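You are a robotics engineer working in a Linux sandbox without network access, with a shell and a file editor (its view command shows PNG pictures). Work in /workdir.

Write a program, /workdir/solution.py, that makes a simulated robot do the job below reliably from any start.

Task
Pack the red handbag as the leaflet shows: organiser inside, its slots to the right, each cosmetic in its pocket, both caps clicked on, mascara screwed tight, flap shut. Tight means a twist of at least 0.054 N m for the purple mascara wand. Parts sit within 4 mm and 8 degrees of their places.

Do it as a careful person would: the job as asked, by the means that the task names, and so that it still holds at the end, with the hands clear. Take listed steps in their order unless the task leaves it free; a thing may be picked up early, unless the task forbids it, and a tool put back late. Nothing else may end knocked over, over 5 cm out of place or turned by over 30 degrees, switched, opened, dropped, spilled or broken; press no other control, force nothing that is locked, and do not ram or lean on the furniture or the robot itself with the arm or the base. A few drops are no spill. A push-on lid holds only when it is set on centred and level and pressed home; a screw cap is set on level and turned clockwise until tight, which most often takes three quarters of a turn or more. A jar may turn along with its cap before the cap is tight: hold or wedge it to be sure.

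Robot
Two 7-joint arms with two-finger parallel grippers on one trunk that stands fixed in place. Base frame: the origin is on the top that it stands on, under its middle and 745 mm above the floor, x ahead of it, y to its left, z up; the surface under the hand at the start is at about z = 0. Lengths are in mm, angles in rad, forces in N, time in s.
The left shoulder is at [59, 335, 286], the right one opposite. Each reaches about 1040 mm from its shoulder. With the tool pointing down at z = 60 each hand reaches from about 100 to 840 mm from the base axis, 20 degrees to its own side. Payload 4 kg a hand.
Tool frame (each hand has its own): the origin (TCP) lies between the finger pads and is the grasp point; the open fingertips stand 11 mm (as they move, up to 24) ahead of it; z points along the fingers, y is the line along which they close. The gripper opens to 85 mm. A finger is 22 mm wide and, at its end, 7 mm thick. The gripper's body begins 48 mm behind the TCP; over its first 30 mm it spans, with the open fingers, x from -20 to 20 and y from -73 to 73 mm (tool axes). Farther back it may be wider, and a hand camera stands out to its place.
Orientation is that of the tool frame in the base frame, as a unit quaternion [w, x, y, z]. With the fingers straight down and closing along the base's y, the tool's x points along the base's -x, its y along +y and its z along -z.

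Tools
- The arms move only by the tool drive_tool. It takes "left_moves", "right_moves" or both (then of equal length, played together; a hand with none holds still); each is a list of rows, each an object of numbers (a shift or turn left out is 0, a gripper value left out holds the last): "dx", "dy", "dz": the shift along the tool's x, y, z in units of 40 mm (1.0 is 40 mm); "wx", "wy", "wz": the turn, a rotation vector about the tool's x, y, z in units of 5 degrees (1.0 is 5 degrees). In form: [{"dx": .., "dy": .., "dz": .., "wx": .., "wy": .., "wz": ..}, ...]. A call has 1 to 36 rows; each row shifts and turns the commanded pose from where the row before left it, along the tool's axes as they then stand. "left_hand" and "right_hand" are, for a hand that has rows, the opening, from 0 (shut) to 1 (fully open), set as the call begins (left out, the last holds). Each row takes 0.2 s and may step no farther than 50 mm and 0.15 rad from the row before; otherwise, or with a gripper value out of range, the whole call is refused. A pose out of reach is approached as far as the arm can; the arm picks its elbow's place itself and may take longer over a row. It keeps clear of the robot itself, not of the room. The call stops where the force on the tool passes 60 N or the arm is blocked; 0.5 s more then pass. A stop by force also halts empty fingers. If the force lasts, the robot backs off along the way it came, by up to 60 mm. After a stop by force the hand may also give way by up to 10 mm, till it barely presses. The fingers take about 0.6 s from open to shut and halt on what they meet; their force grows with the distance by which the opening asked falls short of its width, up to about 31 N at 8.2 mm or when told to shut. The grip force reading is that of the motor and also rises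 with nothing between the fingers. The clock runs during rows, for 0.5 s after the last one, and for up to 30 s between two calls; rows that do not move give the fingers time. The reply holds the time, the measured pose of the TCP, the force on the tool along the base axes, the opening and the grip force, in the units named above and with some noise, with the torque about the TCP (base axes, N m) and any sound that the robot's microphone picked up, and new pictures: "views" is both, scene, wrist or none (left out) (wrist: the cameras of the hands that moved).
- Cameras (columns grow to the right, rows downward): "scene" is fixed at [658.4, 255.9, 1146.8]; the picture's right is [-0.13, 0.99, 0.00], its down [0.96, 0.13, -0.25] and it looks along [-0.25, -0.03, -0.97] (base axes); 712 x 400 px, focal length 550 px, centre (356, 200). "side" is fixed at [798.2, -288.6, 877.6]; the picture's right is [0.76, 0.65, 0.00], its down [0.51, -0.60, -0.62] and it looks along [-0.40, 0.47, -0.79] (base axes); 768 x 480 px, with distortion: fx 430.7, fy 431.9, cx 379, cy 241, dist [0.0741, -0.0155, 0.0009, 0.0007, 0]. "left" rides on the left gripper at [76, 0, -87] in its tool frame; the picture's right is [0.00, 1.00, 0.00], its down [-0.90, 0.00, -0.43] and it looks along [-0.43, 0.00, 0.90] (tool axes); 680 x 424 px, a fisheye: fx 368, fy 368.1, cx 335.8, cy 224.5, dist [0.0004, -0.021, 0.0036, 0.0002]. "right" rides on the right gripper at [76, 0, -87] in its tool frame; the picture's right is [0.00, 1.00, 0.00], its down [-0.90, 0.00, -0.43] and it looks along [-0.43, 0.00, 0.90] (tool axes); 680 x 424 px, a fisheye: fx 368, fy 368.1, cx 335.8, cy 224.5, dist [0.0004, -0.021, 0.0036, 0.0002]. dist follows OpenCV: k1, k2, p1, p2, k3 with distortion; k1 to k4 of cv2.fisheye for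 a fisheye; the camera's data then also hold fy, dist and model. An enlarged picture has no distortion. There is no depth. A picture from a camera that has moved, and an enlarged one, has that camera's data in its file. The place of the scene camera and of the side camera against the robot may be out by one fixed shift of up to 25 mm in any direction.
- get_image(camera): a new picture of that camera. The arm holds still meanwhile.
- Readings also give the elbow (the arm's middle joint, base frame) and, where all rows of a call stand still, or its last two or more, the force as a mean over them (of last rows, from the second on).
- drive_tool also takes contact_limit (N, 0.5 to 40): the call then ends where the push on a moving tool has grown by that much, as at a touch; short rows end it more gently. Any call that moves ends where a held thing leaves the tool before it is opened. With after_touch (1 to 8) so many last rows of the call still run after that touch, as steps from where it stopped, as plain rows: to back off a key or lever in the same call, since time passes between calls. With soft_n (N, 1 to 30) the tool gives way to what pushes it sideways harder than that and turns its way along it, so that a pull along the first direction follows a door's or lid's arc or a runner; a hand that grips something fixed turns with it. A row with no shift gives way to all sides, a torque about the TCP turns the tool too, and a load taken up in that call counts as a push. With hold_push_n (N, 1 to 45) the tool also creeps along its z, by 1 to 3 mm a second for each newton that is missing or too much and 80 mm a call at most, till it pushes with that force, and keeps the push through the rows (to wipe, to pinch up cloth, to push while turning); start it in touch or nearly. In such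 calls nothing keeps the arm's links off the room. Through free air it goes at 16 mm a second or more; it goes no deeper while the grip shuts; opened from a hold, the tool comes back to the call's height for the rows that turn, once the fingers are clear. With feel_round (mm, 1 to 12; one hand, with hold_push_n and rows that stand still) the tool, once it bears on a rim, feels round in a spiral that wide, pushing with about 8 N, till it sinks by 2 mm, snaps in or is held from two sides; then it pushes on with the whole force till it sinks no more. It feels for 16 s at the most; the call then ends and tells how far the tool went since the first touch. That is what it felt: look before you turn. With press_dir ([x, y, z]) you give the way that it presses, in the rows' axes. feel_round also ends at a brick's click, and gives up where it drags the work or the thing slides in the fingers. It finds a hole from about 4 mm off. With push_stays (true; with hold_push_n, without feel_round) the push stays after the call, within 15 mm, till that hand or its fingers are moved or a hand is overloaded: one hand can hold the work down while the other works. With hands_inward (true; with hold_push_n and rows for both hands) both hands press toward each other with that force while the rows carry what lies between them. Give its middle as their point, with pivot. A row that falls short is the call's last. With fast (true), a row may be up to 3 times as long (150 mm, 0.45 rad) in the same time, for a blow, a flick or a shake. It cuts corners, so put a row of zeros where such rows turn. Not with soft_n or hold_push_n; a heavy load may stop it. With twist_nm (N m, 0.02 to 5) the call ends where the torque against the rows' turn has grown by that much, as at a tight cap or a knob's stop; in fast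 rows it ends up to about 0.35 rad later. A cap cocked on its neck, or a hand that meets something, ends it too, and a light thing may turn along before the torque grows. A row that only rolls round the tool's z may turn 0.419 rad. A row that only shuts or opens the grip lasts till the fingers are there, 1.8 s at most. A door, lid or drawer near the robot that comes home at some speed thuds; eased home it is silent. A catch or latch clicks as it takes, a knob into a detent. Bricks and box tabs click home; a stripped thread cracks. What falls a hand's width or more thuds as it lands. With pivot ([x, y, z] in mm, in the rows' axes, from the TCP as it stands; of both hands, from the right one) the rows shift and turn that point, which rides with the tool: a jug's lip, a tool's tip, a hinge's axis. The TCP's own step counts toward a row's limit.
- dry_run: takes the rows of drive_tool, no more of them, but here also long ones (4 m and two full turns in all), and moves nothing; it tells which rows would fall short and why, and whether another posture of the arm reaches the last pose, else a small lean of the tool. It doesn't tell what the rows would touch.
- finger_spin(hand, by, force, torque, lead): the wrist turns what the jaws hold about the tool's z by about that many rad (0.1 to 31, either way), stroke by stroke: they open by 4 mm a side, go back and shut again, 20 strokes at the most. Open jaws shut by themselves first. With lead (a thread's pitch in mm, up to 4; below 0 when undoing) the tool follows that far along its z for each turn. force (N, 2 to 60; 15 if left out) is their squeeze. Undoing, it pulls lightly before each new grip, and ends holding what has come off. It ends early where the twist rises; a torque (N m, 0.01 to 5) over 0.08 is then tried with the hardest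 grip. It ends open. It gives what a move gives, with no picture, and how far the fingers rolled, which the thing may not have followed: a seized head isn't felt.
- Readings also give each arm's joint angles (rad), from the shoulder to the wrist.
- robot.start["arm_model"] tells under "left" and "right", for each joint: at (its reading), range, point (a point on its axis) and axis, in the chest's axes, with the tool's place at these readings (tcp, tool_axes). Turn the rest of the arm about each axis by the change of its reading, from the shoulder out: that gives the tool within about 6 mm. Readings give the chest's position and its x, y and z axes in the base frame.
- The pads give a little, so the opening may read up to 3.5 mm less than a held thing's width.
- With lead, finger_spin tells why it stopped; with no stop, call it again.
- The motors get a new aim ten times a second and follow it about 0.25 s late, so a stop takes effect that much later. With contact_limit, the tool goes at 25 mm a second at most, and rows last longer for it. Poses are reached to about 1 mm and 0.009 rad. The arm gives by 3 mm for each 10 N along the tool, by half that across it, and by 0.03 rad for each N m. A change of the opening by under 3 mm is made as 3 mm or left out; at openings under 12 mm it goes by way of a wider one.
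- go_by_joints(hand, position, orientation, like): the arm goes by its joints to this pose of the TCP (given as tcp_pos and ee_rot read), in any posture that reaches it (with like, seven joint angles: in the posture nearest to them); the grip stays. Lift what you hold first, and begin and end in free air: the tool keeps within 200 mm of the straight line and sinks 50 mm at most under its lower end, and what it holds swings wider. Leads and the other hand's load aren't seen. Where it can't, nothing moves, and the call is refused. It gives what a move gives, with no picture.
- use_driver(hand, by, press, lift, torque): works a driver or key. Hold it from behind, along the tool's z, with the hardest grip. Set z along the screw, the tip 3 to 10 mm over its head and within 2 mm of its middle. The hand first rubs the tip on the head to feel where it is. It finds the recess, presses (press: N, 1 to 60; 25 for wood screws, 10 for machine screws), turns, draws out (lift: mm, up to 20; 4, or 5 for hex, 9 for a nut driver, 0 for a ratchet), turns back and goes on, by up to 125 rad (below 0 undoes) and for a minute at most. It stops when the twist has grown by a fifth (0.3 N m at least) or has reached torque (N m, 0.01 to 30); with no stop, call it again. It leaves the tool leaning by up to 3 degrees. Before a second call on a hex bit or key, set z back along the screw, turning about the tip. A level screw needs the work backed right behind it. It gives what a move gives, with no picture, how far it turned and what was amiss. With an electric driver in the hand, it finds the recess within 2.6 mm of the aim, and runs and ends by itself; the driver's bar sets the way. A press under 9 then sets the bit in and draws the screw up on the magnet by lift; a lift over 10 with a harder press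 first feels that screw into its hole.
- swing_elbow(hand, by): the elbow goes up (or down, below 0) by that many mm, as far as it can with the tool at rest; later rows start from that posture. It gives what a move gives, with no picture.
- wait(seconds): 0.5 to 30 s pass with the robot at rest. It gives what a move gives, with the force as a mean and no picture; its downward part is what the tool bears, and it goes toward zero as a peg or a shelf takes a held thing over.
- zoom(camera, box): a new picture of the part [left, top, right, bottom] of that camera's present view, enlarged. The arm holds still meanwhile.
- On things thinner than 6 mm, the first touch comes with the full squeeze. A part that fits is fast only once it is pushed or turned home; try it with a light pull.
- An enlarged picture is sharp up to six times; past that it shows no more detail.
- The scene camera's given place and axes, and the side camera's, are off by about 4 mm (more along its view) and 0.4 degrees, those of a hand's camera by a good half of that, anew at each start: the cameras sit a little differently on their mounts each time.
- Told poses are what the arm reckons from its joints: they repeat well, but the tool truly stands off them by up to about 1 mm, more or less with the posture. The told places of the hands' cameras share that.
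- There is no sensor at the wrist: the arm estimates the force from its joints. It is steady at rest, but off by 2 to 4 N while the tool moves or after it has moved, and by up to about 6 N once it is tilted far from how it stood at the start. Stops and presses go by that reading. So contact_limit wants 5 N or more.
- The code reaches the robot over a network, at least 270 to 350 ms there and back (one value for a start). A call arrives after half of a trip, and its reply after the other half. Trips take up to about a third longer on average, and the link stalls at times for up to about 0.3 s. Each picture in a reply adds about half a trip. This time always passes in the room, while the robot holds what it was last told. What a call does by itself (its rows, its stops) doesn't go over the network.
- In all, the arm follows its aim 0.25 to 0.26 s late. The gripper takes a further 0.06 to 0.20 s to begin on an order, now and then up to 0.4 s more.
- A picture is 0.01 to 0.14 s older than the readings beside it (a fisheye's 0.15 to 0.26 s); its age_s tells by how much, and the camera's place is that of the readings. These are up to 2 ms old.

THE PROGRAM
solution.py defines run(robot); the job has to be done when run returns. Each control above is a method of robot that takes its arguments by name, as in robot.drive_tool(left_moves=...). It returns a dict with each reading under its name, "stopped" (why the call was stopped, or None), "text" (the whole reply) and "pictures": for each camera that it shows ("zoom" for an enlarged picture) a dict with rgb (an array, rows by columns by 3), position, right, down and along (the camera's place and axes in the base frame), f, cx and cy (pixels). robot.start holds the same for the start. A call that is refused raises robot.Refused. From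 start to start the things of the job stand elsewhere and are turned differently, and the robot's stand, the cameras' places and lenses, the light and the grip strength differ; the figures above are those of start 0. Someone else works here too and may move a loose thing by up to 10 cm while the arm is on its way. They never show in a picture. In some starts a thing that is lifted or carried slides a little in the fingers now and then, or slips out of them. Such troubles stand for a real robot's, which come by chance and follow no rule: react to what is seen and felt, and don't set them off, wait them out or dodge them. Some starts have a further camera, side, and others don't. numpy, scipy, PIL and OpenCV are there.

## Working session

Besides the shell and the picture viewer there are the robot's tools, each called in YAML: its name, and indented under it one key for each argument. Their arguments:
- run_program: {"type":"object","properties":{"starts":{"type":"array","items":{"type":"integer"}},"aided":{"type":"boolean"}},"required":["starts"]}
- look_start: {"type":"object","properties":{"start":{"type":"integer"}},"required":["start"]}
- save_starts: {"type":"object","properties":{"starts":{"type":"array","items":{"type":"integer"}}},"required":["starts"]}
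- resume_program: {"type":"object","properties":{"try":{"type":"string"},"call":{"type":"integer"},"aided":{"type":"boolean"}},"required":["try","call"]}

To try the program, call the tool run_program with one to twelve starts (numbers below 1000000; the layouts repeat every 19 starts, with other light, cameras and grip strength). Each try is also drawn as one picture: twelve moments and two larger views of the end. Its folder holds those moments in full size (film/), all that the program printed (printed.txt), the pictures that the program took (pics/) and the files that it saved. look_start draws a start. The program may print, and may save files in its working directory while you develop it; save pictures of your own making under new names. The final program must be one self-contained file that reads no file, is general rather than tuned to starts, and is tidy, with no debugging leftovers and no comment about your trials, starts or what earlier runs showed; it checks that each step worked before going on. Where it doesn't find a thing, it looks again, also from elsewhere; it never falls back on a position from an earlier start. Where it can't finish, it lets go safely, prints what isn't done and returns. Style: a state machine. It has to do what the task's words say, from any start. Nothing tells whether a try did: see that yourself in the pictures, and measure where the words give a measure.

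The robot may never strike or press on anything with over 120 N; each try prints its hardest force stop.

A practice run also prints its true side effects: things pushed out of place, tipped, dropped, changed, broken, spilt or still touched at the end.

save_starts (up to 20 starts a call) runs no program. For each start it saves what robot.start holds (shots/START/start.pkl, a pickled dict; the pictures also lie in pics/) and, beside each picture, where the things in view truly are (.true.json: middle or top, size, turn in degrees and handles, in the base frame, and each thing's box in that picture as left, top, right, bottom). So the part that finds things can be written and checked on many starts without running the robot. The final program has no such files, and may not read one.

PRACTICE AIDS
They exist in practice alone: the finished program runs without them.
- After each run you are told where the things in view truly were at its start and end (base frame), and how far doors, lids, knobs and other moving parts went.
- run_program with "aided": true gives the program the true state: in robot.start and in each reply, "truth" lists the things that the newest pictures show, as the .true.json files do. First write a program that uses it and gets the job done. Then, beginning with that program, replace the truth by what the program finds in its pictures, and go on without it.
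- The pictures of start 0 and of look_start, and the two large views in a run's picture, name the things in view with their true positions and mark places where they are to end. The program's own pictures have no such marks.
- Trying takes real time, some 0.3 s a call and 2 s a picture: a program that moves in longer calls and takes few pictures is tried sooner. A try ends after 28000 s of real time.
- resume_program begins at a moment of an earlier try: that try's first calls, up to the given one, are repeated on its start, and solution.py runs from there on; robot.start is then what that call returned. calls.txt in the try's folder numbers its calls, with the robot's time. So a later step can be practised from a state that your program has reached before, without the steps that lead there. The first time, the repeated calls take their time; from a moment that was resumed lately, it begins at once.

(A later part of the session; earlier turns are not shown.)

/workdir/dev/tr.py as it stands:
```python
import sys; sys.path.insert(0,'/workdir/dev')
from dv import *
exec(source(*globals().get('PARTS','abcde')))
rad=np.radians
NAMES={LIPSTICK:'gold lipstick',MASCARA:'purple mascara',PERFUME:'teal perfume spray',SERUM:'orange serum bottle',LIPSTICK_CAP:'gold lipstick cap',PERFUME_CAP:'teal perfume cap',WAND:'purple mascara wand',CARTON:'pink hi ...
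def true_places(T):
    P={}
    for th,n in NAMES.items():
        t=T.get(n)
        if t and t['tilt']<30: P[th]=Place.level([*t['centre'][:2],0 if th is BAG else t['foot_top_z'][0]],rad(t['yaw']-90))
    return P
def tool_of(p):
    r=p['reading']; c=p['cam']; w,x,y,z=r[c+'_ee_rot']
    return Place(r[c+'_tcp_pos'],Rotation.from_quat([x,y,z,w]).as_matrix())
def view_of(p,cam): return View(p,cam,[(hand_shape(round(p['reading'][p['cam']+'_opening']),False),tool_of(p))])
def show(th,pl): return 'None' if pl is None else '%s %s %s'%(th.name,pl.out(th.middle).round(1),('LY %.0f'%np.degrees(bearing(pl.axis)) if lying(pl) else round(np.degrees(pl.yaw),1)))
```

```bash
cd /workdir && sed -i "s/'PARTS','abcde'/'PARTS','abcdef'/" dev/tr.py && time python3 /tmp/p1.py 17 0 2 4 5 10 15 18
```

```text
0 0 lipstick cap [ 463.  -108.     9.5] LY -6 -> left cost 5.17 direct False psi -96 axis [ 0.  0. -1.] open 56 w 42 out 1 landing lipstick cap [285.   -8.   31.5] LY 34 8.5s
0 1 lipstick cap [285.   -8.   31.5] LY 34 -> left cost 2.00 direct False psi -146 axis [-0.59 -0.4  -0.71] open 33 w 19 out 1 landing lipstick cap [265.  -8.  43.] -120.0 2.1s
0 0 lipstick cap [ 463.  -108.     9.5] LY 174 -> left cost 5.17 direct False psi -96 axis [ 0.  0. -1.] open 56 w 42 out 1 landing lipstick cap [285.   -8.   31.5] LY -146 9.0s
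0 1 lipstick cap [285.   -8.   31.5] LY -146 -> left cost 2.00 direct False psi -146 axis [ 0.59  0.4  -0.71] open 33 w 19 out 1 landing lipstick cap [285.  12.  43.] -40.0 0.8s
2 0 lipstick cap [481.  -76.    9.5] LY -2 -> left cost 5.48 direct False psi -92 axis [ 0.  0. -1.] open 56 w 42 out 1 landing lipstick cap [301.2  12.8  31.5] LY 39 4.7s
2 1 lipstick cap [301.2  12.8  31.5] LY 39 -> left cost 2.00 direct False psi 39 axis [-0.55 -0.44 -0.71] open 33 w 19 out 1 landing lipstick cap [281.2  12.5  43. ] -39.0 0.7s
2 0 lipstick cap [481.  -76.    9.5] LY 178 -> left cost 5.48 direct False psi -92 axis [ 0.  0. -1.] open 56 w 42 out 1 landing lipstick cap [301.2  12.8  31.5] LY -141 6.6s
2 1 lipstick cap [301.2  12.8  31.5] LY -141 -> left cost 2.00 direct False psi -141 axis [ 0.55  0.44 -0.71] open 33 w 19 out 1 landing lipstick cap [300.9  32.8  43. ] -39.0 0.8s
4 0 lipstick [546.   50.    9.5] LY -3 -> left cost 2.30 direct False psi -3 axis [-0.47  0.02 -0.88] open 33 w 19 out 1 landing lipstick [264.   69.6  57.5] 138.0 6.4s
4 0 lipstick [546.   50.    9.5] LY 177 -> right cost 4.44 direct False psi 177 axis [ 0.28  0.32 -0.91] open 33 w 19 out 1 landing lipstick [263.3  49.6  57.5] 98.0 12.9s
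4 0 lipstick cap [530.  -73.    9.5] LY 107 -> left cost 2.00 direct False psi -73 axis [ 0.21 -0.68 -0.71] open 33 w 19 out 1 landing lipstick cap [262.6  29.6  43. ] -142.0 0.7s
4 0 lipstick cap [530.  -73.    9.5] LY -73 -> left cost 2.52 direct False psi -73 axis [-0.08  0.25 -0.97] open 33 w 19 out 1 landing lipstick cap [448.  183.2  43. ] -42.0 4.7s
5 0 perfume [138.  142.   11.5] LY 168 -> right cost 3.00 direct False psi 168 axis [ 0.69 -0.15 -0.71] open 37 w 23 out 1 landing perfume [283.2  -5.5  62. ] -159.0 0.5s
5 0 perfume [138.  142.   11.5] LY -12 -> left cost 2.87 direct False psi -12 axis [-0.22  0.22 -0.95] open 37 w 23 out 1 landing perfume [432.8 597.2  62. ] 21.0 1.7s
10 0 perfume [300. 313.  40.] 100.0 -> left cost 2.60 direct False psi -91 axis [-0.01 -0.5  -0.87] open 37 w 23 out 1 landing perfume [216.2 102.9  62. ] -106.0 1.1s
15 0 perfume [105.   89.   11.5] LY -16 -> left cost 2.01 direct False psi 164 axis [-0.68  0.19 -0.71] open 37 w 23 out 1 landing perfume [232.7  84.   62. ] -158.0 0.5s
15 0 perfume [105.   89.   11.5] LY 164 -> right cost 3.30 direct False psi 164 axis [ 0.45 -0.13 -0.88] open 37 w 23 out 1 landing perfume [232.7  84.   62. ] -158.0 9.6s
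18 0 perfume [145.  258.   11.5] LY 2 -> right cost 6.76 direct False psi -178 axis [-0.01  0.17 -0.98] open 37 w 23 out 1 landing perfume [270.   70.   33.5] LY -38 2.1s
18 1 perfume [270.   70.   33.5] LY -38 -> left cost 2.30 direct False psi -38 axis [-0.37  0.29 -0.88] open 37 w 23 out 1 landing perfume [270.  70.  62.] 140.0 1.3s
18 0 perfume [145.  258.   11.5] LY -178 -> right cost 4.14 direct False psi -178 axis [ 0.25  0.18 -0.95] open 31 w 23 out 1 landing perfume [270. -10.  62.] -140.0 0.6s
18 0 lipstick cap [528.  -51.    9.5] LY 90 -> left cost 5.03 direct False psi 0 axis [ 0.  0. -1.] open 56 w 42 out 1 landing lipstick cap [290.  -10.   31.5] LY 30 6.2s
18 1 lipstick cap [290.  -10.   31.5] LY 30 -> left cost 2.00 direct False psi -150 axis [-0.61 -0.35 -0.71] open 33 w 19 out 1 landing lipstick cap [270. -10.  43.] -120.0 1.1s
18 0 lipstick cap [528.  -51.    9.5] LY -90 -> left cost 5.03 direct False psi -0 axis [ 0.  0. -1.] open 56 w 42 out 1 landing lipstick cap [290.  -10.   31.5] LY -150 6.5s
18 1 lipstick cap [290.  -10.   31.5] LY -150 -> left cost 2.00 direct False psi -150 axis [ 0.61  0.35 -0.71] open 33 w 19 out 1 landing lipstick cap [290.  10.  43.] -40.0 0.7s
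real	1m46.768s
user	1m45.720s
sys	0m0.066s
```

run_program:
  starts: [17]
  aided: true

```text
start 17: the program ran to its end; ended at 580 s after 292 calls; force stops 0; side effects: none; picture: runs/027_start17/film.png
truly, at the start (base frame, mm): red handbag middle [348.0, 287.0, 80.0], turned 89.0 degrees; beige organiser middle [240.0, 30.0, 72.0], turned 89.0 degrees; gold lipstick middle [359.0, -43.0, 46.0], turned 89.0 degrees; purple mascara middle [360.0, 27.0, 41.0], turned 89.0 degrees; teal perfume spray middle [361.0, 97.0, 50.0], turned 89.0 degrees; orange serum bottle middle [411.0, 486.0, 69.0], turned 89.0 degrees; pink highlighter carton middle [301.0, 507.0, 46.0], turned 89.0 degrees; black blusher compact middle [302.0, 587.0, 40.0], turned 89.0 degrees; gold lipstick cap middle [439.0, -44.0, 31.0], turned 89.0 degrees; purple mascara wand middle [440.0, 26.0, 70.0], turned 89.0 degrees; teal perfume cap middle [441.0, 96.0, 35.0], turned 89.0 degrees; steel wand stand middle [440.0, 26.0, 49.0], turned 89.0 degrees; red handbag flap middle [238.0, 288.0, 163.0], turned to 172.0 degrees (shut 0.0, open 172.0); white work board middle [338.0, 287.0, 11.0], turned 89.0 degrees
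truly, at the end (base frame, mm): red handbag middle [349.0, 287.0, 80.0], turned 89.0 degrees; beige organiser middle [350.0, 283.0, 78.0], turned 89.0 degrees; gold lipstick middle [348.0, 187.0, 71.0], turned 123.0 degrees; purple mascara middle [350.0, 219.0, 66.0], turned -15.0 degrees; teal perfume spray middle [350.0, 253.0, 75.0], turned 90.0 degrees; orange serum bottle middle [411.0, 486.0, 69.0], turned 89.0 degrees; pink highlighter carton middle [301.0, 507.0, 46.0], turned 89.0 degrees; black blusher compact middle [352.0, 384.0, 65.0], turned 89.0 degrees; gold lipstick cap middle [348.0, 187.0, 90.0], turned 121.0 degrees; purple mascara wand middle [350.0, 219.0, 91.0], turned -51.0 degrees; teal perfume cap middle [350.0, 253.0, 108.0], turned 90.0 degrees; red handbag flap middle [239.0, 288.0, 163.0], turned to 172.0 degrees (shut 0.0, open 172.0)
truly, parts that move: red handbag flap turns from 0 (shut) to 172 (open) degrees: 172 at the start, 172 to 172 on the way, 172 at the end
insert: the blusher compact does not go in
insert: the blusher compact does not go in
check: the blusher compact is not in its place
check: the blusher compact is not in its place
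check: the blusher compact is not in its place
check: the blusher compact is not in its place
check: the blusher compact is not in its place
check: the blusher compact is not in its place
Not done: blusher compact, highlighter carton, serum, flap.
```

```bash
cd /workdir/runs/027_start17 && cut -c1-260 log.txt | head -230
```

```text
== SURVEY organiser call 0 t 0.0
 #1 go_by l 0  [419.8, 559.7, 400.1] F [-0.5, -1.2, -1.1] op 85.3   t 8.9
 #2 drive r 3  [375.3, -3.3, 380.3] F [0.2, -0.1, -0.8] op 85.3   t 10.4
 #3 go_by r 0  [299.8, -420.0, 379.6] F [-0.5, 0.3, 0.2] op 85.3   t 18.0
 #4 shot 0 side 
    search handbag -> handbag [293.2 286.9 120.6] -2.4 0.92 TRUE [348.0, 287.0, 80.0] 89.0 t0 (1.3s)
 #5 shot 1 scene 
    search handbag -> handbag [296.5 273.5 120.6] 0.2 0.96 TRUE [348.0, 287.0, 80.0] 89.0 t0 (0.9s)
 #6 drive l 7 {'left_hand': 1.0} [313.1, 314.3, 375.3] F [-0.3, 1.4, -0.5] op 85.3   t 23.4
 #7 shot 2 left 
    search handbag -> handbag [297.4 287.9 120.6] -0.5 0.94 TRUE [348.0, 287.0, 80.0] 89.0 t0 (0.4s)
 #8 drive l 9 {'left_hand': 1.0} [357.9, -2.4, 333.7] F [-0.3, 0.6, -1.1] op 85.3   t 27.6
 #9 shot 3 left 
    refit work board [336.1 287.7  11. ] -0.5 share 0.60 moved [-1.3  0.1  0. ] TRUE [338.0, 287.0, 11.0] 89.0 t0 ov000 (0.1s)
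    borne_out perfume 0.80 (0.0s)
    borne_out mascara 0.87 (0.0s)
    borne_out lipstick 0.65 (0.0s)
    borne_out perfume cap 0.91 (0.0s)
    borne_out lipstick cap 0.84 (0.0s)
    borne_out mascara wand 0.79 (0.0s)
    borne_out blusher compact 0.74 (0.0s)
    borne_out highlighter carton 0.56 (0.0s)
    borne_out serum 0.78 (0.0s)
    search organiser -> organiser [240.5  31.   72. ] -0.3 0.88 TRUE [240.0, 30.0, 72.0] 89.0 t0 (0.7s)
== CALIBRATE organiser call 9 t 27.6
 #10 drive l 6 {'left_hand': 1.0} [202.7, 22.0, 229.2] F [-0.2, 0.7, 0.1] op 85.3   t 31.1
 #11 shot 4 left 
    borne_out organiser 0.82 (0.0s)
 #12 drive l 10 {'left_hand': 1.0} [220.1, 64.3, 230.4] F [-1.2, 0.4, 0.2] op 85.3   t 34.5
 #13 shot 5 left 
    borne_out organiser 0.83 (0.0s)
 #14 drive l 10 {'left_hand': 1.0} [268.7, 60.4, 230.3] F [-1.4, -0.4, -0.9] op 85.3   t 37.8
 #15 shot 6 left 
    borne_out organiser 0.82 (0.0s)
    search organiser -> organiser [237.9  30.4  72. ] -0.6 0.85 TRUE [240.0, 30.0, 72.0] 89.0 t0 (0.3s)
    refit organiser [238.9  30.5  72. ] -0.7 share 0.93 moved [1.  0.1 0. ] TRUE [240.0, 30.0, 72.0] 89.0 t0 ov001 (0.1s)
    refit handbag [298.2 289.1 120.6] -0.5 share 0.56 moved [0.7 1.2 0. ] TRUE [348.0, 287.0, 80.0] 89.0 t0 ov002 (0.0s)
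    refit work board [337.5 287.7  11. ] -0.5 share 0.73 moved [1.4 0.1 0. ] TRUE [338.0, 287.0, 11.0] 89.0 t0 ov003 (0.0s)
== CHOOSE organiser call 15 t 37.8
== GRASP organiser call 15 t 37.8
    plan organiser left cost 0.00 direct True tcp [239.  31. 118.] psi -1 axis [ 0.  0. -1.] open 24 out 1 landing None (0.2s)
 #16 drive l 18 {'left_hand': 0.28} [238.6, 30.3, 187.9] F [0.6, 0.9, -1.2] op 24.4   t 43.5
 #17 shot 7 left 
    refit organiser [238.8  30.8  72. ] -0.7 share 0.82 moved [-0.1  0.3  0. ] TRUE [240.0, 30.0, 72.0] 89.0 t0 ov004 (0.0s)
    borne_out organiser 0.84 (0.0s)
 #18 drive l 3  [238.8, 31.2, 147.5] F [0.2, -0.6, 0.4] op 24.4   t 45.5
 #19 drive l 9 {'contact_limit': 6.0} [238.8, 30.4, 118.1] F [0.2, 0.5, 1.8] op 24.4   t 48.1
 #20 drive l 1 {'left_hand': 0.0} [238.9, 30.3, 118.3] F [0.0, 0.8, 1.8] op 8.0   t 49.5
 #21 drive l 8  [239.2, 31.1, 245.9] F [-1.0, -0.1, -2.3] op 8.0   t 52.0
== INSERT organiser call 21 t 52.0
 #22 drive l 4  [238.9, 31.7, 346.5] F [-0.7, 1.1, -1.6] op 8.0   t 53.6
 #23 drive l 7  [288.2, 288.6, 345.0] F [0.6, -1.2, -0.4] op 8.0   t 56.1
 #24 drive l 3  [288.2, 288.4, 271.7] F [-0.4, -0.4, -0.7] op 8.0   t 57.5
 #25 shot 8 left 
    hold organiser shift [-0.2  0.1  0.3] turn [ 0.1 -0.2 -0.2] share 0.98 agree 0.92 [287.9 288.5 225.1] TRUE [290.0, 288.0, 225.0] 90.0 t0 ov005 (0.2s)
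    refit handbag [297.3 288.  120.6] -0.7 share 0.54 moved [-0.8 -1.3  0. ] TRUE [348.0, 287.0, 80.0] 89.0 t0 ov006 (0.0s)
    borne_out handbag 0.94 (0.0s)
 #26 drive l 3  [348.4, 287.9, 271.4] F [-0.5, 1.3, -1.4] op 8.0   t 59.7
 #27 drive l 4  [347.6, 286.8, 243.7] F [0.3, 0.0, -1.2] op 8.0   t 61.3
 #28 drive l 2  [347.7, 287.3, 237.1] F [-0.1, -0.3, -1.0] op 8.0   t 62.6
 #29 drive l 36 {'contact_limit': 6.0} [347.8, 286.6, 128.8] F [0.1, -1.0, 0.9] op 8.0   t 70.6
 #30 drive l 4 {'contact_limit': 6.0} [348.0, 286.8, 124.4] F [-1.8, 0.1, 1.4] op 8.0 stopped in row 4 (left hand): the force on the tool changed by as much as was asked; the commanded pose now lies on the row's line, as far along as the tool got stopped in ro
 #31 drive l 1 {'left_hand': 0.33} [348.0, 286.8, 124.4] F [-1.5, 0.3, 0.9] op 28.3   t 73.6
 #32 drive l 4  [347.9, 286.7, 175.3] F [0.7, -0.7, -0.1] op 28.3   t 75.2
== CHECK organiser call 32 t 75.2
== CENTRE organiser call 32 t 75.2
 #33 drive l 3 {'left_hand': 1.0} [312.6, 287.8, 249.8] F [1.3, 0.4, -1.6] op 85.3   t 77.2
 #34 shot 9 left 
    refit handbag [297.1 287.7 120.6] -0.7 share 0.54 moved [-0.2 -0.3  0. ] TRUE [348.0, 287.0, 80.0] 89.0 t0 ov007 (0.0s)
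    borne_out handbag 0.85 (0.0s)
    refit organiser [348.6 286.7  78. ] -0.7 share 0.96 moved [ 1.3 -0.6  0. ] TRUE [350.0, 287.0, 78.0] 89.0 t0 ov008 (0.0s)
    borne_out organiser 0.82 (0.0s)
== CHOOSE organiser call 34 t 77.2
== GRASP perfume call 34 t 77.2
    plan perfume left cost 0.00 direct True tcp [361.  98.  78.] psi -91 axis [ 0.  0. -1.] open 37 out 1 landing None (0.1s)
 #35 drive l 14 {'left_hand': 0.44} [360.1, 97.2, 161.5] F [-0.6, 0.8, -0.4] op 37.6   t 81.6
 #36 drive l 2  [361.0, 97.7, 147.2] F [-0.3, 0.1, 1.0] op 37.6   t 82.8
 #37 shot 10 left 
    refit perfume [359.9  96.9  50. ] -0.5 share 0.74 moved [-0.8 -0.6  0. ] TRUE [361.0, 97.0, 50.0] 89.0 t0 ov009 (0.1s)
    borne_out perfume 0.82 (0.0s)
 #38 drive l 3  [360.1, 96.9, 107.1] F [-0.9, 0.3, 1.7] op 37.6   t 84.9
 #39 drive l 9 {'contact_limit': 6.0} [360.0, 96.8, 77.7] F [-0.7, -0.5, 0.2] op 37.6   t 87.5
 #40 drive l 1 {'left_hand': 0.0} [360.2, 96.8, 77.9] F [-0.7, -0.4, 0.5] op 22.9   t 88.9
 #41 drive l 8  [359.9, 96.6, 217.4] F [-0.1, 0.0, -2.1] op 22.9   t 91.3
== INSERT perfume call 41 t 91.3
 #42 drive l 5  [347.7, 255.7, 217.8] F [0.8, -1.2, -0.2] op 22.9   t 93.2
 #43 shot 11 left 
    hold perfume shift [-0.3  0.5  0.5] turn [-0.4 -0.2 -0. ] share 0.69 agree 0.68 [347.1 256.2 189.4] TRUE [348.0, 256.0, 190.0] 90.0 t0 ov010 (0.3s)
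    refit organiser [349.1 286.7  78. ] -0.6 share 0.92 moved [ 0.5 -0.   0. ] TRUE [350.0, 287.0, 78.0] 89.0 t0 ov011 (0.0s)
    borne_out organiser 0.80 (0.0s)
 #44 drive l 5  [349.7, 254.6, 151.4] F [0.3, 0.5, 1.8] op 22.9   t 95.9
 #45 shot 12 left 
    hold perfume shift [-0.2 -0.2 -0.2] turn [ 0.1 -0.2  0. ] share 0.63 agree 0.68 [349.5 254.8 123.1] TRUE [350.0, 255.0, 123.0] 90.0 t1 ov012 (0.3s)
    refit organiser [349.  287.1  78. ] -0.6 share 0.66 moved [-0.1  0.5  0. ] TRUE [350.0, 287.0, 78.0] 89.0 t0 ov013 (0.0s)
 #46 drive l 3  [348.7, 256.5, 141.4] F [-0.8, 1.6, 1.2] op 22.9   t 98.2
 #47 drive l 2  [349.3, 255.2, 134.4] F [-1.3, 0.3, 0.0] op 22.9   t 99.4
 #48 drive l 7 {'contact_limit': 6.0} [348.4, 256.4, 117.3] F [1.3, -0.6, 0.6] op 22.9   t 101.6
 #49 drive l 1 {'left_hand': 0.32} [348.4, 256.3, 117.2] F [1.1, -0.2, 0.9] op 27.5   t 103.3
 #50 drive l 4  [348.4, 257.1, 175.4] F [-0.4, -0.1, -1.0] op 27.5   t 105.0
== CHECK perfume call 50 t 105.0
 #51 drive l 2 {'left_hand': 1.0} [349.3, 256.1, 214.2] F [0.6, 0.9, 0.1] op 85.3   t 106.7
 #52 shot 13 left 
    refit organiser [349.2 287.3  78. ] -0.6 share 0.61 moved [0.2 0.1 0. ] TRUE [350.0, 287.0, 78.0] 89.0 t0 ov014 (0.0s)
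    borne_out organiser 0.75 (0.0s)
    borne_out perfume 0.65 (0.0s)
== CHOOSE perfume call 52 t 106.7
== GRASP mascara call 52 t 106.7
    plan mascara left cost 0.05 direct True tcp [360.  28.  80.] psi 59 axis [ 0.  0. -1.] open 30 out 1 landing None (0.3s)
 #53 drive l 20 {'left_hand': 0.35} [359.8, 27.3, 161.2] F [0.1, 2.1, -1.1] op 29.6   t 112.5
 #54 drive l 2  [359.6, 27.8, 149.9] F [0.0, 0.4, -0.7] op 29.6   t 113.7
 #55 shot 14 left 
    refit mascara [358.5  26.6  41. ] -0.5 share 0.98 moved [-1.5 -0.9  0. ] TRUE [360.0, 27.0, 41.0] 89.0 t0 ov015 (0.0s)
    borne_out mascara 0.94 (0.0s)
 #56 drive l 4  [358.7, 26.3, 110.5] F [0.8, 0.0, 0.8] op 29.6   t 115.9
 #57 drive l 9 {'contact_limit': 6.0} [358.9, 25.8, 80.1] F [0.9, -0.1, 0.8] op 29.6   t 118.5
 #58 drive l 1 {'left_hand': 0.0} [359.0, 25.7, 80.3] F [1.2, -0.6, -0.5] op 15.5   t 120.0
 #59 drive l 8  [358.5, 27.2, 219.1] F [-0.1, 0.4, -0.7] op 15.5   t 122.4
== INSERT mascara call 59 t 122.4
 #60 drive l 6  [349.0, 223.0, 220.5] F [-0.5, -1.2, -2.0] op 15.5   t 124.5
 #61 shot 15 left 
    hold mascara shift [-0.2  0.5  0.1] turn [-0.2 -0.   0. ] share 0.91 agree 0.91 [348.4 223.4 181.1] TRUE [349.0, 224.0, 181.0] 120.0 t0 ov016 (0.1s)
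    refit organiser [349.2 287.1  78. ] -0.6 share 0.76 moved [ 0.  -0.2  0. ] TRUE [350.0, 287.0, 78.0] 89.0 t0 ov017 (0.0s)
    borne_out organiser 0.87 (0.0s)
 #62 drive l 5  [348.9, 222.3, 153.7] F [0.6, -0.9, 0.1] op 15.5   t 127.0
 #63 shot 16 left 
    hold mascara shift [ 0.  -0.3  0. ] turn [-0.   0.3 -0. ] share 0.60 agree 0.85 [348.  222.6 114.2] TRUE [349.0, 224.0, 115.0] 120.0 t0 ov018 (0.2s)
    refit organiser [349.1 286.9  78. ] -0.7 share 0.49 moved [-0.  -0.2  0. ] TRUE [350.0, 287.0, 78.0] 89.0 t0 ov019 (0.0s)
 #64 drive l 3  [349.0, 222.6, 143.3] F [0.7, 0.0, 1.0] op 15.5   t 129.2
 #65 drive l 2  [349.5, 222.9, 136.3] F [0.6, -0.3, 0.1] op 15.5   t 130.4
 #66 drive l 8 {'contact_limit': 6.0} [349.7, 223.3, 118.6] F [0.8, -0.6, 1.6] op 15.5   t 132.8
 #67 drive l 1 {'left_hand': 0.24} [349.7, 223.3, 118.6] F [0.8, -0.6, 1.8] op 19.5   t 134.1
 #68 drive l 4  [349.6, 222.9, 174.5] F [0.0, 0.2, -1.3] op 19.5   t 135.7
== CHECK mascara call 68 t 135.7
 #69 drive l 2 {'left_hand': 1.0} [348.5, 223.3, 215.2] F [-0.8, 0.1, -1.7] op 85.3   t 137.4
 #70 shot 17 left 
    refit organiser [349.6 287.7  78. ] -0.4 share 0.62 moved [0.4 0.8 0. ] TRUE [351.0, 288.0, 78.0] 90.0 t0 ov020 (0.0s)
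    borne_out organiser 0.84 (0.0s)
    borne_out mascara 0.62 (0.0s)
== CHOOSE mascara call 70 t 137.4
== GRASP lipstick call 70 t 137.4
    plan lipstick left cost 0.05 direct True tcp [359. -42.  77.] psi 59 axis [ 0.  0. -1.] open 28 out 1 landing None (0.2s)
 #71 drive l 8 {'left_hand': 0.33} [359.5, -42.9, 159.8] F [-0.7, 0.8, 0.0] op 27.9   t 140.8
 #72 drive l 2  [359.8, -41.7, 146.9] F [0.5, 0.6, 1.4] op 27.9   t 142.0
 #73 shot 18 left 
    refit lipstick [357.9 -43.3  45.5] -0.5 share 0.79 moved [-1.4 -0.8  0. ] TRUE [359.0, -43.0, 46.0] 89.0 t0 ov021 (0.1s)
    borne_out lipstick 0.89 (0.0s)
 #74 drive l 4  [357.9, -43.7, 107.1] F [0.1, 1.0, -1.0] op 27.9   t 144.2
 #75 drive l 9 {'contact_limit': 6.0} [358.6, -43.6, 76.6] F [-0.8, 0.5, 0.1] op 27.9   t 146.8
 #76 drive l 1 {'left_hand': 0.0} [358.8, -43.6, 76.9] F [-0.6, 0.4, 0.4] op 13.7   t 148.3
 #77 drive l 9  [357.9, -43.3, 217.1] F [0.5, -0.6, -2.2] op 13.7   t 150.9
== INSERT lipstick call 77 t 150.9
 #78 drive l 7  [349.1, 191.8, 216.7] F [0.0, 0.2, 0.1] op 13.7   t 153.2
 #79 shot 19 left 
    hold lipstick shift [0.6 0.1 0.4] turn [0.2 0.1 0. ] share 0.57 agree 0.35 [348.5 192.2 184.9] TRUE [349.0, 193.0, 185.0] 119.0 t0 ov022 (0.3s)
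    refit organiser [349.1 288.   78. ] -0.4 share 0.67 moved [-0.4  0.3  0. ] TRUE [351.0, 288.0, 78.0] 90.0 t0 ov023 (0.0s)
    borne_out organiser 0.82 (0.0s)
 #80 drive l 5  [348.6, 191.6, 150.4] F [-1.2, -0.2, -0.3] op 13.7   t 155.9
 #81 shot 20 left 
    hold lipstick shift [-0.3 -0.5  0.2] turn [ 0.2  0.5 -0. ] share 0.73 agree 0.40 [347.5 191.4 118.4] TRUE [349.0, 192.0, 119.0] 119.0 t0 ov024 (0.3s)
    refit organiser [348.8 287.7  78. ] -0.2 share 0.66 moved [-0.4 -0.3  0. ] TRUE [351.0, 288.0, 78.0] 90.0 t0 ov025 (0.0s)
 #82 drive l 2  [349.5, 192.7, 140.7] F [-1.0, 0.7, 0.7] op 13.7   t 158.0
 #83 drive l 2  [349.0, 191.8, 132.6] F [0.2, 0.3, 0.5] op 13.7   t 159.2
 #84 drive l 6 {'contact_limit': 6.0} [349.2, 193.3, 118.6] F [-0.8, 0.5, 2.0] op 13.7   t 161.2
 #85 drive l 1 {'left_hand': 0.21} [349.3, 193.3, 118.7] F [-0.7, 0.6, 2.1] op 18.5   t 162.5
 #86 drive l 4  [349.7, 193.1, 174.9] F [-0.2, -0.3, -0.8] op 18.5   t 164.1
== CHECK lipstick call 86 t 164.1
 #87 drive l 2 {'left_hand': 1.0} [347.9, 191.8, 215.1] F [-0.1, 0.2, -0.5] op 85.3   t 165.4
 #88 shot 21 left 
    refit organiser [349.6 288.2  78. ] -0.2 share 0.54 moved [0.8 0.5 0. ] TRUE [351.0, 288.0, 78.0] 90.0 t0 ov026 (0.0s)
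    borne_out organiser 0.85 (0.0s)
    borne_out lipstick 0.56 (0.0s)
== CHOOSE lipstick call 88 t 165.4
== GRASP perfume cap call 88 t 165.4
    plan perfume cap left cost 0.00 direct True tcp [441.  97.  56.] psi -91 axis [ 0.  0. -1.] open 37 out 1 landing None (0.1s)
 #89 drive l 23 {'left_hand': 0.44} [441.5, 97.0, 159.9] F [-0.4, 0.7, 0.4] op 37.6   t 171.5
 #90 drive l 2  [440.7, 97.0, 125.6] F [0.0, 0.5, 0.7] op 37.6   t 172.7
 #91 shot 22 left 
    refit perfume cap [439.8  95.9  35. ] -0.5 share 0.79 moved [-0.9 -0.8  0. ] TRUE [441.0, 96.0, 35.0] 89.0 t0 ov027 (0.0s)
    borne_out perfume cap 0.95 (0.0s)
 #92 drive l 4  [439.3, 95.9, 85.6] F [0.2, 0.8, 0.3] op 37.6   t 174.9
 #93 drive l 9 {'contact_limit': 6.0} [440.5, 96.4, 55.5] F [0.0, 0.6, 0.1] op 37.6   t 177.5
 #94 drive l 1 {'left_hand': 0.0} [440.8, 96.7, 55.6] F [-0.8, 1.1, 0.3] op 22.9   t 178.9
 #95 drive l 8  [440.0, 95.0, 183.6] F [-0.8, 0.7, -0.9] op 22.9   t 181.3
== INSERT perfume cap call 95 t 181.3
 #96 drive l 6  [349.2, 257.1, 183.4] F [1.7, -0.8, 0.4] op 22.9   t 183.4
 #97 shot 23 left 
    hold perfume cap shift [-1.1 -1.   0.2] turn [ 0.  -1.2 -0. ] share 0.61 agree 0.78 [349.  257.2 162.6] TRUE [350.0, 257.0, 163.0] 90.0 t1 ov028 (0.1s)
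    refit organiser [349.9 287.4  78. ] -0.3 share 0.44 moved [ 0.3 -0.9  0. ] TRUE [351.0, 288.0, 78.0] 90.0 t0 ov029 (0.0s)
    borne_out organiser 0.56 (0.0s)
 #98 drive l 2  [350.3, 256.9, 169.1] F [-0.2, 0.7, -1.0] op 22.9   t 185.3
 #99 shot 24 left 
    hold perfume cap shift [0.  0.4 0.5] turn [-0.  -0.5 -0. ] share 0.48 agree 0.60 [349.9 256.2 147.8] TRUE [351.0, 256.0, 148.0] 90.0 t2 ov030 (0.1s)
    refit organiser [349.7 287.7  78. ] -0.4 share 0.50 moved [-0.2  0.3  0. ] TRUE [351.0, 288.0, 78.0] 90.0 t0 ov031 (0.0s)
 #100 drive l 2  [349.6, 257.5, 159.1] F [0.1, -0.4, 0.0] op 22.9   t 187.3
 #101 drive l 2  [350.1, 257.5, 152.4] F [0.1, 0.0, 1.6] op 22.9   t 188.5
 #102 drive l 10 {'contact_limit': 6.0} [350.7, 257.8, 130.0] F [-0.4, 0.8, 2.0] op 22.9 stopped in row 10 (left hand): the force on the tool changed by as much as was asked; the commanded pose now lies on the row's line, as far along as the tool got stopped i
 #103 drive l 1 {'left_hand': 0.32} [350.6, 257.8, 129.1] F [-0.2, 0.1, -0.6] op 27.5   t 193.2
 #104 drive l 4  [350.3, 258.0, 175.5] F [-0.1, -1.2, -2.3] op 27.5   t 194.8
== PRESS perfume cap call 104 t 194.8
 #105 drive l 2  [350.2, 257.2, 174.8] F [0.2, -0.6, -1.4] op 27.5   t 196.0
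 #106 drive l 1 {'left_hand': 0.0} [350.2, 257.1, 174.8] F [0.1, -0.6, -1.3] op 0.0   t 197.2
 #107 drive l 3 {'left_hand': 0.0} [348.9, 255.8, 154.2] F [-0.2, 2.1, 2.2] op 0.0   t 198.7
 #108 drive l 8 {'contact_limit': 6.0} [350.4, 256.8, 145.0] F [-1.2, 0.4, 7.9] op 0.0   t 201.1
 #109 drive l 6 {'hold_push_n': 18.0} [350.8, 256.3, 143.5] F [-2.3, 1.6, 16.5] op 0.0  heard: snap t 203.2
 #110 drive l 3  [350.4, 257.1, 144.3] F [-0.7, 0.8, 2.5] op 0.0   t 204.6
 #111 drive l 1 {'left_hand': 0.07} [349.8, 257.2, 144.8] F [-0.5, 1.7, 3.8] op 5.7   t 206.2
 #112 drive l 5  [349.6, 257.1, 183.7] F [-0.6, 1.9, -2.7] op 5.7   t 208.0
== CHECK perfume cap call 112 t 208.0
 #113 drive l 2 {'left_hand': 1.0} [349.5, 256.7, 215.1] F [0.9, 0.5, -1.0] op 85.3   t 209.2
 #114 shot 25 left 
    refit organiser [351.3 287.3  78. ] 0.2 share 0.48 moved [ 1.5 -0.3  0. ] TRUE [353.0, 288.0, 78.0] 90.0 t0 ov032 (0.1s)
    borne_out organiser 0.67 (0.0s)
    borne_out perfume cap 0.85 (0.0s)
== CHOOSE perfume cap call 114 t 209.2
== GRASP lipstick cap call 114 t 209.2
    plan lipstick cap left cost 0.05 direct True tcp [439. -43.  62.] psi 59 axis [ 0.  0. -1.] open 33 out 1 landing None (0.4s)
 #115 drive l 20 {'left_hand': 0.39} [439.2, -44.4, 160.7] F [-0.1, 2.1, -0.5] op 33.6   t 215.2
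 #116 drive l 2  [439.2, -42.6, 131.5] F [0.0, 1.0, 0.6] op 33.6   t 216.4
 #117 shot 26 left 
    refit lipstick cap [438.2 -43.9  31. ] -0.5 share 0.95 moved [-1.1 -0.6  0. ] TRUE [439.0, -44.0, 31.0] 89.0 t0 ov033 (0.0s)
    borne_out lipstick cap 0.91 (0.0s)
 #118 drive l 3  [438.8, -44.1, 91.8] F [0.7, 1.6, 1.1] op 33.6   t 218.4
 #119 drive l 9 {'contact_limit': 6.0} [437.7, -43.1, 62.8] F [-0.2, 0.6, 2.0] op 33.6   t 221.0
 #120 drive l 1 {'left_hand': 0.0} [437.8, -43.2, 63.1] F [-0.4, 0.7, 2.2] op 18.9   t 222.3
 #121 drive l 8  [438.4, -44.6, 201.5] F [-0.3, -0.3, -1.5] op 18.9   t 224.7
== INSERT lipstick cap call 121 t 224.7
 #122 drive l 7  [350.7, 191.9, 204.2] F [-0.1, -0.3, -1.8] op 18.9   t 227.0
 #123 shot 27 left 
    hold lipstick cap shift [-0.  -0.3 -0. ] turn [-0.1  0.   0. ] share 0.65 agree 0.45 [351.2 191.7 172.1] TRUE [352.0, 192.0, 172.0] 121.0 t2 ov034 (0.1s)
    refit organiser [351.3 287.8  78. ] -0.1 share 0.54 moved [0.1 0.5 0. ] TRUE [353.0, 288.0, 78.0] 90.0 t0 ov035 (0.0s)
```

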